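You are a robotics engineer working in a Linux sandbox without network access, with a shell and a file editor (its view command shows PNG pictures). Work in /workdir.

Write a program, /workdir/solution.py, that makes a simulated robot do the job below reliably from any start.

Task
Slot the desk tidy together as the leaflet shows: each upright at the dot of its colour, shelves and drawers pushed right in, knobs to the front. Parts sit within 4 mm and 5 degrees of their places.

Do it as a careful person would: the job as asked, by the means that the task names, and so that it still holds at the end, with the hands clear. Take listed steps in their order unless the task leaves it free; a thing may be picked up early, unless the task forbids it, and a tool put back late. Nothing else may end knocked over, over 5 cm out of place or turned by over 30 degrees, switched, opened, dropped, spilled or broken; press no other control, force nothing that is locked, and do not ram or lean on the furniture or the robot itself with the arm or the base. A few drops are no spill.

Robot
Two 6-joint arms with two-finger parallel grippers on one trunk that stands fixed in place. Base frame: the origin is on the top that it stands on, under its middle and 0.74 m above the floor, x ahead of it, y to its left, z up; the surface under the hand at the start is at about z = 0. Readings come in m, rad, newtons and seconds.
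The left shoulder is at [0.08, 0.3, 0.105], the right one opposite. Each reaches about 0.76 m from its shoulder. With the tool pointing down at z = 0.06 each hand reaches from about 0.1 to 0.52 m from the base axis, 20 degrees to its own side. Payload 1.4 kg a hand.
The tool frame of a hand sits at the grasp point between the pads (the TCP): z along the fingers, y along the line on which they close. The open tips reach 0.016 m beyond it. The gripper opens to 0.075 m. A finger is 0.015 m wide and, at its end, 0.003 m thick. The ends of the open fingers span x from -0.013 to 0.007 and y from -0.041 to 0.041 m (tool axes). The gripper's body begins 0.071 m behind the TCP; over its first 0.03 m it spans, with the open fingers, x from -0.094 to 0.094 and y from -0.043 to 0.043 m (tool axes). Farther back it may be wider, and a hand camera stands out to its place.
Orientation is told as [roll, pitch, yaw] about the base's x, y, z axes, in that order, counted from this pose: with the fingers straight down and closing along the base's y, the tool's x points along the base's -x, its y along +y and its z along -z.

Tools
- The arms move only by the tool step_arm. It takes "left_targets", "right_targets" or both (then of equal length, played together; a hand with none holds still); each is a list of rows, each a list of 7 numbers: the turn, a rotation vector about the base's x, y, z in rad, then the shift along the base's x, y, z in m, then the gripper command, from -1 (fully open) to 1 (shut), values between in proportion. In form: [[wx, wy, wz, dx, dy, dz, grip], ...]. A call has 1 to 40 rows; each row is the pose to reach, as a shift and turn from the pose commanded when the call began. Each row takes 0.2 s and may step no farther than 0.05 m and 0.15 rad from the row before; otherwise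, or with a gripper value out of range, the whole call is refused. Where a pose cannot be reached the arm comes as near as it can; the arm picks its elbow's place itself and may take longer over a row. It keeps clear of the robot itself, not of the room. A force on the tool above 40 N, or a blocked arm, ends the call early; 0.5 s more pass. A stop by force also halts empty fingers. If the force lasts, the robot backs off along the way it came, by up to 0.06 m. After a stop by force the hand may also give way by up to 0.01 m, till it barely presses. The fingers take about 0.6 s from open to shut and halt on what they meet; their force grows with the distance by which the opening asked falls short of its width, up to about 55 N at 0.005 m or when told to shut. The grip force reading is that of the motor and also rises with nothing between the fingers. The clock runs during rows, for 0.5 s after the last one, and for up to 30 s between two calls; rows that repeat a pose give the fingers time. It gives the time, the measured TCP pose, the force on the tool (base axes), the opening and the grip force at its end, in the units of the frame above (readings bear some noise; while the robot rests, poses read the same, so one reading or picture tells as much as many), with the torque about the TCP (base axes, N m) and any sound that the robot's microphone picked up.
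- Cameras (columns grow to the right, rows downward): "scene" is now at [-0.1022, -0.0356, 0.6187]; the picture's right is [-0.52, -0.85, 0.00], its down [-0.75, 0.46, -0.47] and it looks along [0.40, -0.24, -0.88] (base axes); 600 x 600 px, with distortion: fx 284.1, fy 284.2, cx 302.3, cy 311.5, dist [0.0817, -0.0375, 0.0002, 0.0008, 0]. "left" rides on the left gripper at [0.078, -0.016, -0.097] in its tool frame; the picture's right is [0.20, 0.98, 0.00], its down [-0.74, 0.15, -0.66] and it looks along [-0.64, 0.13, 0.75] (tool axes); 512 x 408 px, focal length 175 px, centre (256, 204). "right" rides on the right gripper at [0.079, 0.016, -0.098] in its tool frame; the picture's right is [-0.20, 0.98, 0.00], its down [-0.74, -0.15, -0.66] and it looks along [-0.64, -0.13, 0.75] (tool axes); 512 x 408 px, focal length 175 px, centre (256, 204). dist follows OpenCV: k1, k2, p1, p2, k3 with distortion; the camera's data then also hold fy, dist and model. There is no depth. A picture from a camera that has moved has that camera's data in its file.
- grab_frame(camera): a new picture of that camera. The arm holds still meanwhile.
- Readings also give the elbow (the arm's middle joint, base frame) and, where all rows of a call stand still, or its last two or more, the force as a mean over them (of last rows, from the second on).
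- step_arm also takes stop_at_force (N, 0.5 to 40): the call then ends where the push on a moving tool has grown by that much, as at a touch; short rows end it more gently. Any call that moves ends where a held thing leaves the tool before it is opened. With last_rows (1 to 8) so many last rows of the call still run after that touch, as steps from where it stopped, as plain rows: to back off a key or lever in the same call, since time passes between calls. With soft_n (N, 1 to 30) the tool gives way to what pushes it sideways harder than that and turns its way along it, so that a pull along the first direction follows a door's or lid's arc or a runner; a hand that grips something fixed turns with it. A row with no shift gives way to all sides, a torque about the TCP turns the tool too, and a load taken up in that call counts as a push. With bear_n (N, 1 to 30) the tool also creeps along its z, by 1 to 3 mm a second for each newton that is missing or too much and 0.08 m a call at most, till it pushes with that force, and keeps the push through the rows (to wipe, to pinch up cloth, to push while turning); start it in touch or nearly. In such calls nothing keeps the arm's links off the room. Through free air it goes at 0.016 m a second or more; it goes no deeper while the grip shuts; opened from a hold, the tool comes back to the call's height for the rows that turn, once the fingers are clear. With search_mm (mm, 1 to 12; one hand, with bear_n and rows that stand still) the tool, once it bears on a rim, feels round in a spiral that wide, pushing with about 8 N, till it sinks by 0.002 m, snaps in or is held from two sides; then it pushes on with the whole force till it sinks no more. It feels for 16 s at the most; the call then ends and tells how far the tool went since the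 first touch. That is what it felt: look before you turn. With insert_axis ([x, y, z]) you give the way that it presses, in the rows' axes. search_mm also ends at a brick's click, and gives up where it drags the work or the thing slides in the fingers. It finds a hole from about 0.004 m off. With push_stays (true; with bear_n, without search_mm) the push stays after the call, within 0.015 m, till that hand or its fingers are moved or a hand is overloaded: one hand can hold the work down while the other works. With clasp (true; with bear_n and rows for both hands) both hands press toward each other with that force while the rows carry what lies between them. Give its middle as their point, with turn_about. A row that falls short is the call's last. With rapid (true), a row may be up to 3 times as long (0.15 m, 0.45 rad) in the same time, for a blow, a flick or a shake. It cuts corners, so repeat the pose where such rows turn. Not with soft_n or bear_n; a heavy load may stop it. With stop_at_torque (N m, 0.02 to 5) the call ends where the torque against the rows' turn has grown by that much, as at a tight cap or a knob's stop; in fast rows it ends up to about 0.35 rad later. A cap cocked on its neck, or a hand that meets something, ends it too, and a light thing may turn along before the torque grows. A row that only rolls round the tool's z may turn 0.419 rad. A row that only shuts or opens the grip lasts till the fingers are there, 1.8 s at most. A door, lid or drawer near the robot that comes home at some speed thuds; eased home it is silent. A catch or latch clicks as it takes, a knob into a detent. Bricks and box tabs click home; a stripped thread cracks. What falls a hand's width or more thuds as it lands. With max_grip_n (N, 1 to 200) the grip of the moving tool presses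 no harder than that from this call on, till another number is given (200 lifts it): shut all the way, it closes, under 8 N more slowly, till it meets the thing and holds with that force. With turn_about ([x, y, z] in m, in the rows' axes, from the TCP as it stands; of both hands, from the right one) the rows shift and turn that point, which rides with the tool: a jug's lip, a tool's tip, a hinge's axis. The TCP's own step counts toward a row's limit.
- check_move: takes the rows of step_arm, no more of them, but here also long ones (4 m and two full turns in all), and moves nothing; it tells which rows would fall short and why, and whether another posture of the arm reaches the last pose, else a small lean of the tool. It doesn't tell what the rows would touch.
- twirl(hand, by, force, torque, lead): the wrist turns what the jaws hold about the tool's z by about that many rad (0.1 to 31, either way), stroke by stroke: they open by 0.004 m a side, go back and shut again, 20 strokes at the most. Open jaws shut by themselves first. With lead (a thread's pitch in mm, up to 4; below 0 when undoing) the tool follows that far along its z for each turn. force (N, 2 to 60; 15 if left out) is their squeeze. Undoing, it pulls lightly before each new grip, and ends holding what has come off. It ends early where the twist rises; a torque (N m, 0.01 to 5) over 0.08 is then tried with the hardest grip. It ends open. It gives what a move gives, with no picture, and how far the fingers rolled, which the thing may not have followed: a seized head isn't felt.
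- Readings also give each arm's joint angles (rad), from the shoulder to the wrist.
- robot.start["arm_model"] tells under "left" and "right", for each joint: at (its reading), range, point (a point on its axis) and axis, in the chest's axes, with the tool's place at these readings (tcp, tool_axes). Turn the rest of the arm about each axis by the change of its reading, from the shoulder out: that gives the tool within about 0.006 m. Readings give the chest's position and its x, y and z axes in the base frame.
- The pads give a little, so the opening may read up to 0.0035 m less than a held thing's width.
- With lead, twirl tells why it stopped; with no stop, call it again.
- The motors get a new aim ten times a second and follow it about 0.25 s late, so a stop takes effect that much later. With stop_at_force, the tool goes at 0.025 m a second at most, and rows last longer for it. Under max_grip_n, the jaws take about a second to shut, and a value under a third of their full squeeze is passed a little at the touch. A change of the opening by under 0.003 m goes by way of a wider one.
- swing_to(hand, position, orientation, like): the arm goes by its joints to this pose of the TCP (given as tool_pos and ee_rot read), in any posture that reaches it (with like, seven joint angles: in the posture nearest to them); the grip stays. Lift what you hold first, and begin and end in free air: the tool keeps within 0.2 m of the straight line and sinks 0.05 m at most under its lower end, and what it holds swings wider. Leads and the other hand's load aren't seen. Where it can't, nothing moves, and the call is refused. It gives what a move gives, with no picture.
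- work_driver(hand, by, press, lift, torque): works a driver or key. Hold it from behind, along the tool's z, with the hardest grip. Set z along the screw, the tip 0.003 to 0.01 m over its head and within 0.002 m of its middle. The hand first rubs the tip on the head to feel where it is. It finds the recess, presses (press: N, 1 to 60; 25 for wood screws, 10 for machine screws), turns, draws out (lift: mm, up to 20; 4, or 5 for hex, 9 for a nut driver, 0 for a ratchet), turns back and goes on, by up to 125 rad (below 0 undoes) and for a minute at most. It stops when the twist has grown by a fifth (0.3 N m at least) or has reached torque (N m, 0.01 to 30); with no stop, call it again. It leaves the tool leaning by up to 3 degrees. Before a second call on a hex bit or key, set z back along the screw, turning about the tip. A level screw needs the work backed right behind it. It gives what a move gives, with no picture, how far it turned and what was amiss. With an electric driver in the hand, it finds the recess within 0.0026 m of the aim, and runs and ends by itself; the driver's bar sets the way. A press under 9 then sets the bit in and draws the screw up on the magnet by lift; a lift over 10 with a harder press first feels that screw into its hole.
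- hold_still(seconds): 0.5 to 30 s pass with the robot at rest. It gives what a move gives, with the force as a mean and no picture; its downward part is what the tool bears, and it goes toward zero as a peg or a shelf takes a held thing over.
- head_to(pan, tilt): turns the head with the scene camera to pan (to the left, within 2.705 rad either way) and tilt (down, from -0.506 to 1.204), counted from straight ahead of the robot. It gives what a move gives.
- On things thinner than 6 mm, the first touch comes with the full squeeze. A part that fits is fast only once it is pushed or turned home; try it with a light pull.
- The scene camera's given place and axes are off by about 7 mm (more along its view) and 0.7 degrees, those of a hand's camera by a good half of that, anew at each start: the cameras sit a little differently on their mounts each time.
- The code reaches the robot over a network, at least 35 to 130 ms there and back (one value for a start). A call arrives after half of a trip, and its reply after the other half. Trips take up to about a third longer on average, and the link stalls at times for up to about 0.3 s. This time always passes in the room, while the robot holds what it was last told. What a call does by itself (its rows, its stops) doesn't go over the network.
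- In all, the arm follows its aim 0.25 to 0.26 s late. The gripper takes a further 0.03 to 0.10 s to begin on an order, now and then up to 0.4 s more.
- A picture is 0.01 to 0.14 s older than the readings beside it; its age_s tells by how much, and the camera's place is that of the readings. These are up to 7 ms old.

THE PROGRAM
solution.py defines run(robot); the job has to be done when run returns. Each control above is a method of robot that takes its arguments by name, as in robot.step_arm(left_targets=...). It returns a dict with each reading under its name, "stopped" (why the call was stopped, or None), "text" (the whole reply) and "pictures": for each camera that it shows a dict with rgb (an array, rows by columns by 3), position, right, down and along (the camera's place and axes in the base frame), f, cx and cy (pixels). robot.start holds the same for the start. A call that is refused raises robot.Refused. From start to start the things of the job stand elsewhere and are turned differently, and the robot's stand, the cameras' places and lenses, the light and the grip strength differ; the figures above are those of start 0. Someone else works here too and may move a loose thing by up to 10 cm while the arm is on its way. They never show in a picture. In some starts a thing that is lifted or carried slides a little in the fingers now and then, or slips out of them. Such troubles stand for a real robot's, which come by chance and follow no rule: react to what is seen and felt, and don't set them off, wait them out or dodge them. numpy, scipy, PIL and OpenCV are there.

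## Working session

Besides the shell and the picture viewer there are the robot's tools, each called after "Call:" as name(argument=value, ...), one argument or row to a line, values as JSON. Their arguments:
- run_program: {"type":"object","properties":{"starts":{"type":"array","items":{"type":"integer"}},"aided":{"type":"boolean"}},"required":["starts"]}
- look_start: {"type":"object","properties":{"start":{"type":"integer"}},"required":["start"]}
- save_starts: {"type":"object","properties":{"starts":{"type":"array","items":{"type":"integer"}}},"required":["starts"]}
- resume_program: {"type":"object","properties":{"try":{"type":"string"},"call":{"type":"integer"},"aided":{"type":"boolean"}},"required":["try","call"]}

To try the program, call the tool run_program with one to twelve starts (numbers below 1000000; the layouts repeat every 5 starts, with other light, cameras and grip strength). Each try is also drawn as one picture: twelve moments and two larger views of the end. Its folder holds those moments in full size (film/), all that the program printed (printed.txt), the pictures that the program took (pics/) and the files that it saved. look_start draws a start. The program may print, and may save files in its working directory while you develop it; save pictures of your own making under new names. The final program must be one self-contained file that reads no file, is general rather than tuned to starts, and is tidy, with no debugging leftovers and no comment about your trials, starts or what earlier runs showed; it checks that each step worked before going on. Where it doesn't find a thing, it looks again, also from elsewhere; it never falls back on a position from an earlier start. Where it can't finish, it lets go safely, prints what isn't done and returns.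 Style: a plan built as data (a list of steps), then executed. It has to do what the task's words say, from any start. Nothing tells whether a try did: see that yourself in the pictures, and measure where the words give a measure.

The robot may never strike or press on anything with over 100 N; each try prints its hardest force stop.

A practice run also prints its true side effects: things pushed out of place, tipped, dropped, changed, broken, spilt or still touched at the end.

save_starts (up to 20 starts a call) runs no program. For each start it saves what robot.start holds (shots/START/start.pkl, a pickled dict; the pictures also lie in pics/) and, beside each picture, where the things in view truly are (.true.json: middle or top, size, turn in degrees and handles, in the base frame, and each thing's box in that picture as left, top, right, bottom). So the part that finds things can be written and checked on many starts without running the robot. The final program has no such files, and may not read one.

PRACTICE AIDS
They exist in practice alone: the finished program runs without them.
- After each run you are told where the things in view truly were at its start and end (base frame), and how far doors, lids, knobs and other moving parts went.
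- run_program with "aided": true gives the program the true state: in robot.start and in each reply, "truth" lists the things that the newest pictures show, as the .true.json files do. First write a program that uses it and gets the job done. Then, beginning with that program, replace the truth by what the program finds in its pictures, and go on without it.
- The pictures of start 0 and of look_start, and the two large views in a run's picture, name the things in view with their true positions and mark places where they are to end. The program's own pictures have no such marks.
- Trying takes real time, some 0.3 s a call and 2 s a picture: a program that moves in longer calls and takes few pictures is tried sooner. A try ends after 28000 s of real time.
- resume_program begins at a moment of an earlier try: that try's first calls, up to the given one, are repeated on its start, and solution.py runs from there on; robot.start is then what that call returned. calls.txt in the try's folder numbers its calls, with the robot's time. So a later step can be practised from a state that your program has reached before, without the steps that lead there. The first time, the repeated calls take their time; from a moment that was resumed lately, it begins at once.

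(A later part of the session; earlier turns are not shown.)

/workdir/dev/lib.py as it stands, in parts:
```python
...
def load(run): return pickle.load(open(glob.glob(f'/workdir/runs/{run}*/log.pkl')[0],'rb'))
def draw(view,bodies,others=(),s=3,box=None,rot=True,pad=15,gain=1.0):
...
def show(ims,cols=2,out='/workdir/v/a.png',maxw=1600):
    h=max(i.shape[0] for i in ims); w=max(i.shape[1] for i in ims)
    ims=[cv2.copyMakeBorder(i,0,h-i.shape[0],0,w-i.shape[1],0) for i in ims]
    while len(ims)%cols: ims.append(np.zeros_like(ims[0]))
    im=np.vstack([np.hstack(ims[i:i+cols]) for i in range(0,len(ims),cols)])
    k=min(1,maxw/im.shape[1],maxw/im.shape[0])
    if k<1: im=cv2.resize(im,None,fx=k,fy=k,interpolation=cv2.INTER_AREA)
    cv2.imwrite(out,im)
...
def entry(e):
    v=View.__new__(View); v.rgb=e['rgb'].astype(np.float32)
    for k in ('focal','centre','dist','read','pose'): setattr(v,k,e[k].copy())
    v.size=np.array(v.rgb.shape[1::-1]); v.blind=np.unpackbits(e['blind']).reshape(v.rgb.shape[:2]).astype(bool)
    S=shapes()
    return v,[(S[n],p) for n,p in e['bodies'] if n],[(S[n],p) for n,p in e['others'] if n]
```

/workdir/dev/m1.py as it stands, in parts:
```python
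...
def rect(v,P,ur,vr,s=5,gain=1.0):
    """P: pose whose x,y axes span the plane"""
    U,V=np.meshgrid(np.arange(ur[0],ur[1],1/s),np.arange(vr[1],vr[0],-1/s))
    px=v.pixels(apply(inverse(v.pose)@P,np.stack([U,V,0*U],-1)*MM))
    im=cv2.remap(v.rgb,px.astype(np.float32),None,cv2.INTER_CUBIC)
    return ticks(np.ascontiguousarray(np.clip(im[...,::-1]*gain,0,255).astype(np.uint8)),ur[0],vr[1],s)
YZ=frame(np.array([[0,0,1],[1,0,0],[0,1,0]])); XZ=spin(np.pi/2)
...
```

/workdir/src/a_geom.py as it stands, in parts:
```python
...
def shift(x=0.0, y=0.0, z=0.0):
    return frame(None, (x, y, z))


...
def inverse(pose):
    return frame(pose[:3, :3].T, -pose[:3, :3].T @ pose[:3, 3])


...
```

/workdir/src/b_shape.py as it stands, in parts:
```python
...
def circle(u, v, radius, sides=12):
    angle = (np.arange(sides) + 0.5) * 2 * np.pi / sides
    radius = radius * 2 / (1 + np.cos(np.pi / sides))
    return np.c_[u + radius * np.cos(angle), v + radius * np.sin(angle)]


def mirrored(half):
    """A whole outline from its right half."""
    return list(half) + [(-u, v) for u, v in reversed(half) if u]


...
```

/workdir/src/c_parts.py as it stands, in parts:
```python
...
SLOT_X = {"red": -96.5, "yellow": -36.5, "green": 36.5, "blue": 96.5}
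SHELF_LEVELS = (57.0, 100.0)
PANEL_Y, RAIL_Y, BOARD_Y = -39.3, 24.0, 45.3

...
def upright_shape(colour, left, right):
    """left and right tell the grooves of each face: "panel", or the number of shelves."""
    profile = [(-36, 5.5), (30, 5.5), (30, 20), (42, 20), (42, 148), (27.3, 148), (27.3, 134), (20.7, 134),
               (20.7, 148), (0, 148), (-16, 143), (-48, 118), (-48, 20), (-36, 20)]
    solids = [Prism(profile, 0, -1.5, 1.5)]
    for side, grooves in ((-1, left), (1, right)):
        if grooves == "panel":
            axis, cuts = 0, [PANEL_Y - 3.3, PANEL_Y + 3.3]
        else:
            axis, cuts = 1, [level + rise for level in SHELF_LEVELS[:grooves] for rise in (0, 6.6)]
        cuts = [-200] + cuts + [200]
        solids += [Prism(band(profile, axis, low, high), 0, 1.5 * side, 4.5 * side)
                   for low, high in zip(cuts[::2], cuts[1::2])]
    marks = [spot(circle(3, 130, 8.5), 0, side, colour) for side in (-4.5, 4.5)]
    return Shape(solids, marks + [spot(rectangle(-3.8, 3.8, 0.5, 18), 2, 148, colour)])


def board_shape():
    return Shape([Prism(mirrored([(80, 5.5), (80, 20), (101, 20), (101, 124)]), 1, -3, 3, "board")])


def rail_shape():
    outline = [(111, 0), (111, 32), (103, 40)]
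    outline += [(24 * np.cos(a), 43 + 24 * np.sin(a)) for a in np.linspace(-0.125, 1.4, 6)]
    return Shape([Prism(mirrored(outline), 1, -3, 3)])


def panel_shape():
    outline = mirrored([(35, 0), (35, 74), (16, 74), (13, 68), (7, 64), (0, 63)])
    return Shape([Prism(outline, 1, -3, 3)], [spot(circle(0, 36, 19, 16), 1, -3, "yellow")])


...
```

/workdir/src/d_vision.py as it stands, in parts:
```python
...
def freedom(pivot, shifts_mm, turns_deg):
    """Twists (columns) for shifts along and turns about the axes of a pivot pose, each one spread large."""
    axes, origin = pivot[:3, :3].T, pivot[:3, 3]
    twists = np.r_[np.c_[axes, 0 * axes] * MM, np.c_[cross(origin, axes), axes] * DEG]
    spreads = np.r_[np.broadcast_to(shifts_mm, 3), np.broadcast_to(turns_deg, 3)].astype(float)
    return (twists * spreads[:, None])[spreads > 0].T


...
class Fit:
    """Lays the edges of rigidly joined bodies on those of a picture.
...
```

View /workdir/v/a.png

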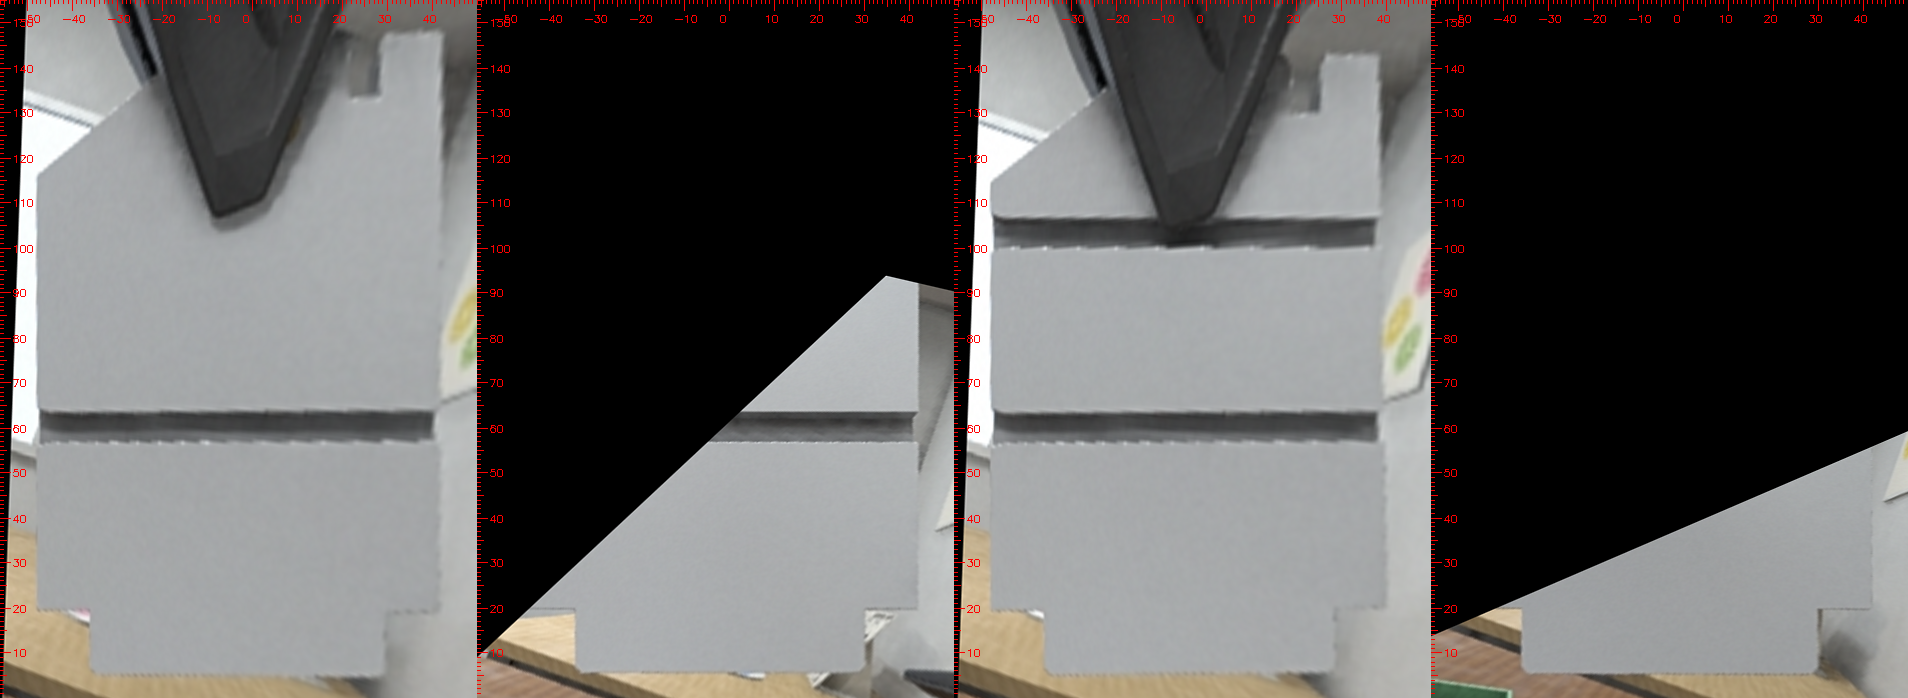

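View /workdir/v/b.png

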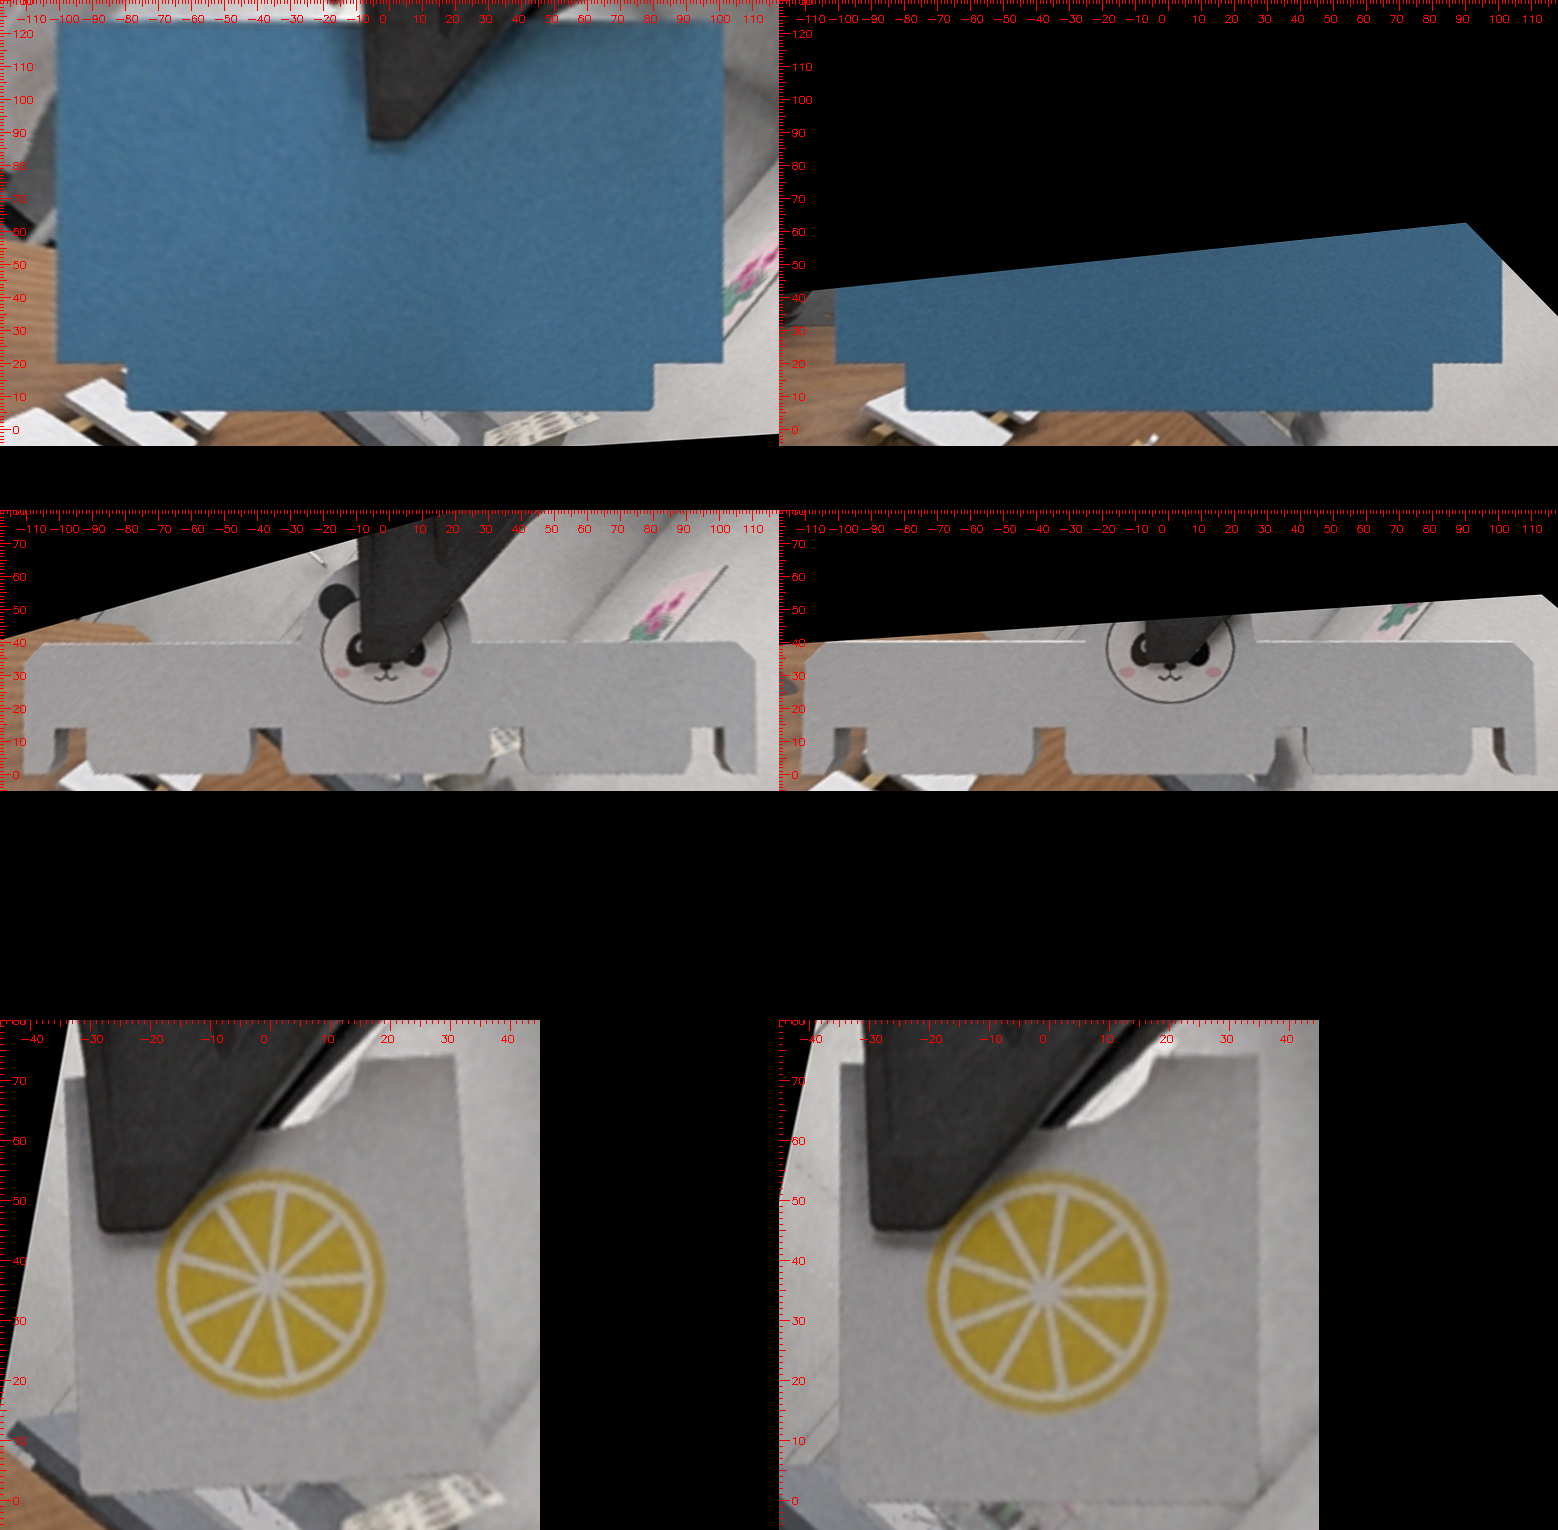

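```bash
cd /workdir/dev; python3 - <<'E'
s=open('../src/c_parts.py').read()
s=s.replace("SHELF_LEVELS = (57.0, 100.0)","SHELF_LEVELS = (57.5, 103.0)")
s=s.replace("[(-36, 5.5), (30, 5.5), (30, 20),","[(-36, 7), (-35, 6), (29, 6), (30, 7), (30, 20),").replace("(-16, 143), (-48, 118)","(-16, 142.5), (-48, 117)")
s=s.replace("mirrored([(80, 5.5), (80, 20)","mirrored([(80, 6), (80, 20)")
s=s.replace('''    outline = [(111, 0), (111, 32), (103, 40)]
    outline += [(24 * np.cos(a), 43 + 24 * np.sin(a)) for a in np.linspace(-0.125, 1.4, 6)]
''','''    notch = [(-7.2, 0), (-4.8, 5), (-4.8, 14), (4.8, 14), (4.8, 5), (7.2, 0)]
    outline = [(SLOT_X[colour] + x, z) for colour in ("green", "blue") for x, z in notch]
    outline += [(111, 0), (111, 34), (105, 40)]
    outline += [(26 * np.cos(a), 41 + 26 * np.sin(a)) for a in np.linspace(-0.04, 1.4, 6)]
''')
s=s.replace("mirrored([(35, 0), (35, 74), (16, 74), (13, 68), (7, 64), (0, 63)])","mirrored([(33, 0), (35, 2), (35, 74), (16, 74), (13.5, 68), (7.5, 63.3), (0, 62)])").replace("circle(0, 36, 19, 16)","circle(0, 35, 20, 16)")
open('../src/c_parts.py','w').write(s)
E
cat > m5.py <<'E'
from m1 import *
L=load('012'); ims=[]; ov=[]
for i in (3,12,13,30,39):
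    e=L[i]; v,B,O=entry(e); name=e['bodies'][0][0]
    for k in range(3):
        f=Fit(v,B,freedom(B[0][1]@shift(z=.06),6,2.5),reach=24 if k==0 else 8); B=[(B[0][0],f.motion@B[0][1])]
    print(i,name,f.quality)
    P=B[0][1]; side=np.sign((inverse(P)@v.pose)[0 if 'upright' in name else 1,3])
    ov.append(draw(v,B,s=3))
    if i in (3,12): ims.append(rect(v,P@shift(side*.0045)@YZ,(-54,48),(48,152),8))
    if i==13: ims.append(rect(v,P@shift(side*.0045)@YZ,(-54,48),(0,30),8))
show(ims[:2]+ims[2:],2,maxw=2000); show(ov,3,out='/workdir/v/b.png')
E
python3 m5.py
```

```text
3 yellow upright 0.6154919418403139
12 blue upright 0.5526386732461082
13 blue upright 0.6426423762730773
30 panda rail 0.6758558235260849
39 lemon panel 0.693246170182285
```

View /workdir/v/a.png

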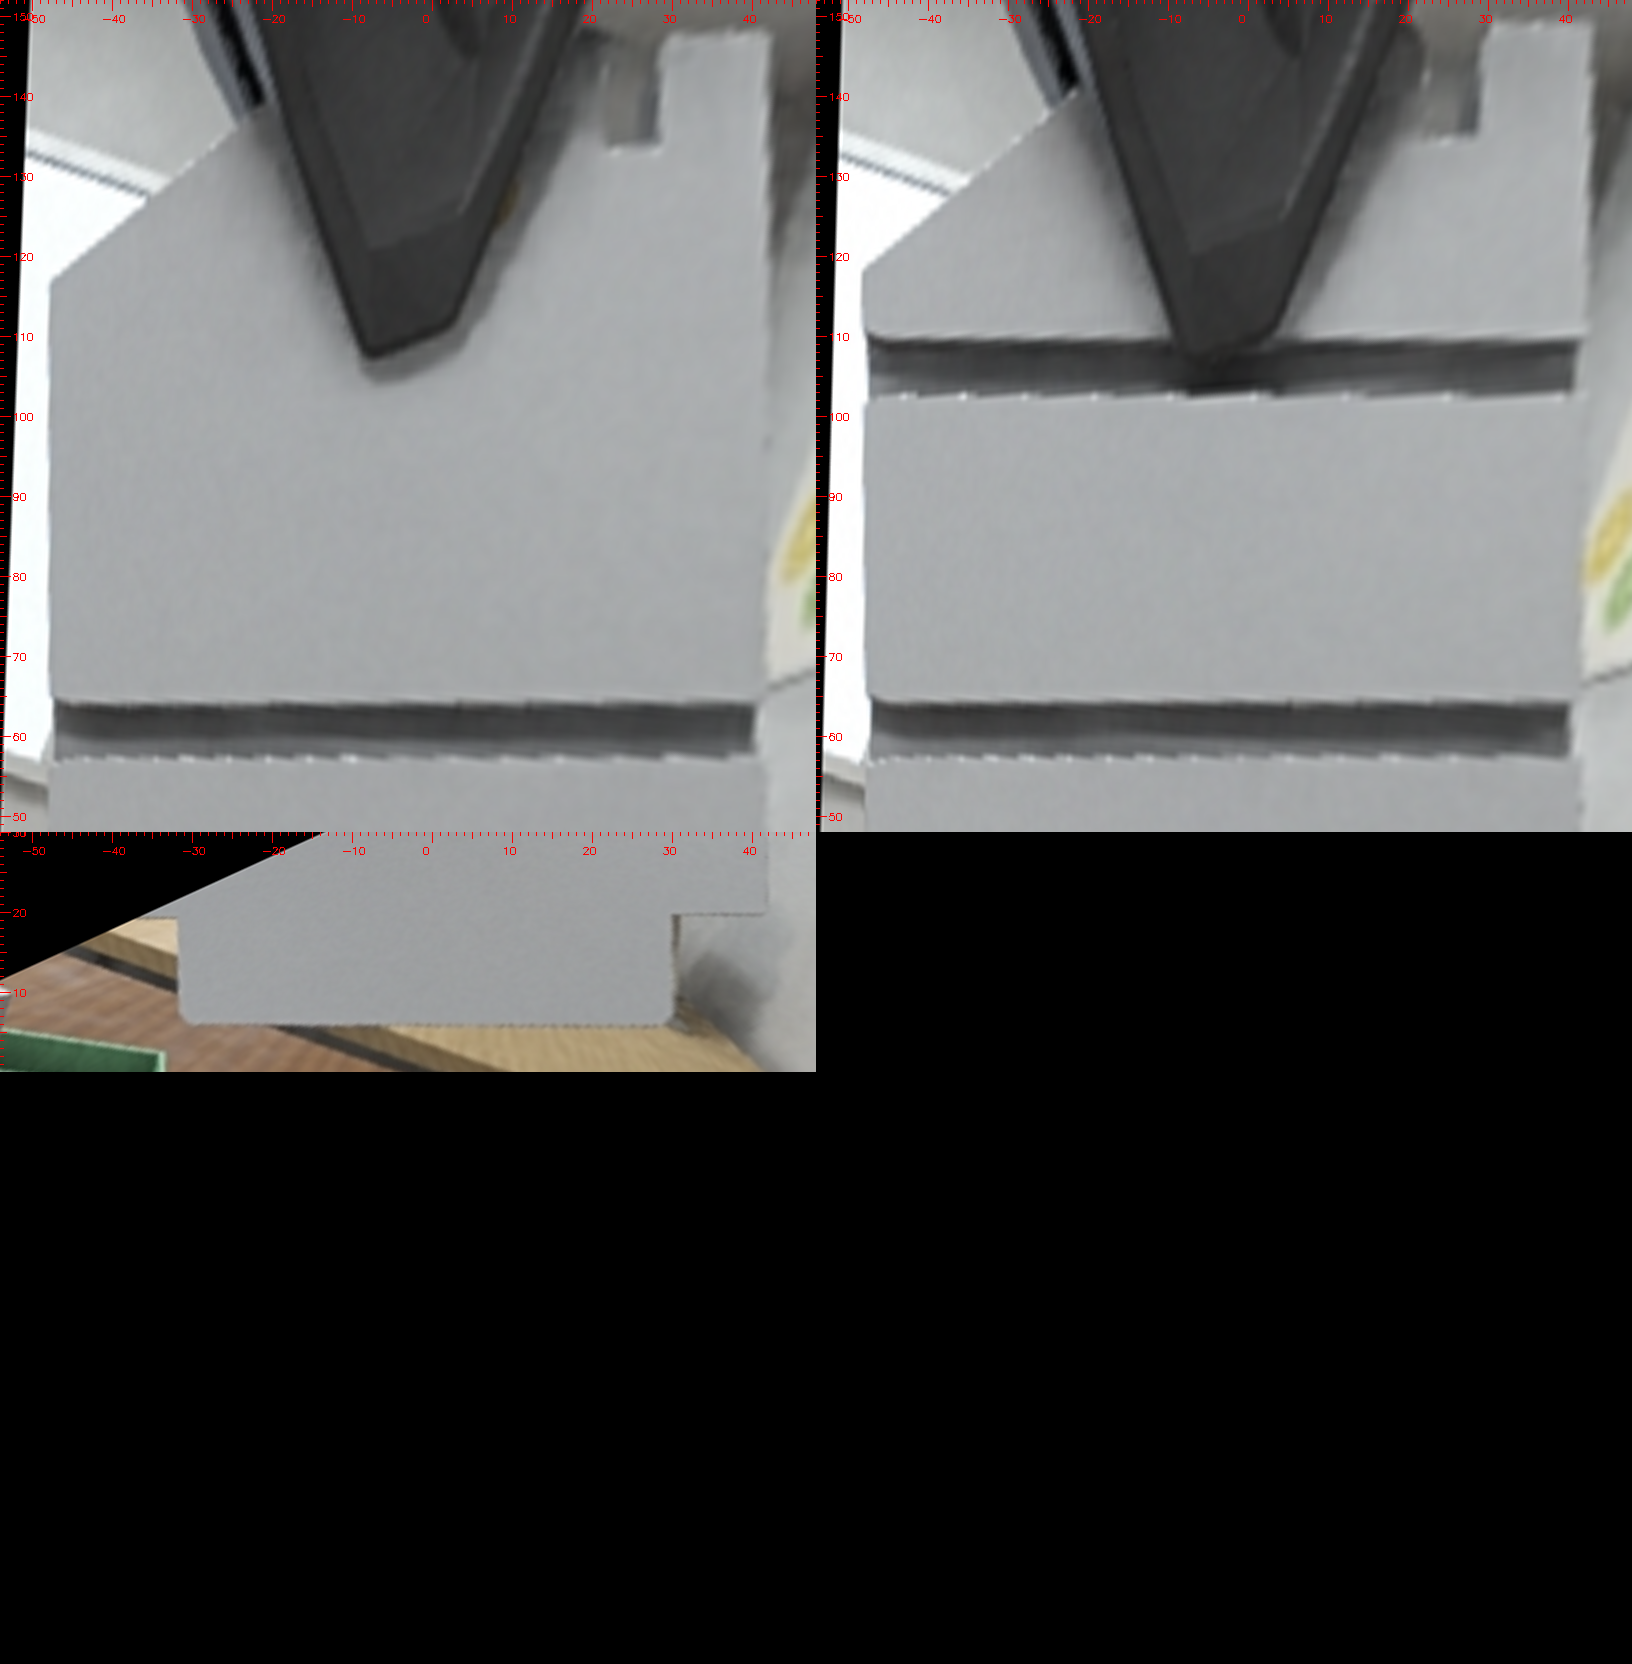

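```bash
cd /workdir/dev; python3 - <<'E'
s=open('../src/c_parts.py').read()
s=s.replace("SHELF_LEVELS = (57.5, 103.0)","SHELF_LEVELS = (57.5, 102.0)").replace("-39.3, 24.0, 45.3","-39.3, 25.0, 45.3")
s=s.replace("(27.3, 148), (27.3, 134), (20.7, 134),\n               (20.7, 148)","(28.3, 148), (28.3, 134), (21.7, 134),\n               (21.7, 148)")
open('../src/c_parts.py','w').write(s)
E
cat > m6.py <<'E'
from m1 import *
L=load('012'); ims=[]
for i,e in enumerate(L):
    if e['tag']=='held' and L[i-2]['tag']=='held':
        v,B,O=entry(e); B=[(s,e['motion']@p) for s,p in B]
        print(i,e['bodies'][0][0])
        ims.append(draw(v,B,O,s=3,box=[150,10,360,280])); 
        if len(ims)<4: ims.append(cv2.resize(v.rgb[10:280,150:360,::-1].astype(np.uint8),None,fx=3,fy=3,interpolation=cv2.INTER_CUBIC)[::-1,::-1])
show([ims[i] for i in (0,1,2,4,5,6)],3,maxw=1800)
E
python3 m6.py
```

```text
8 yellow upright
17 blue upright
26 back board
35 panda rail
44 lemon panel
```

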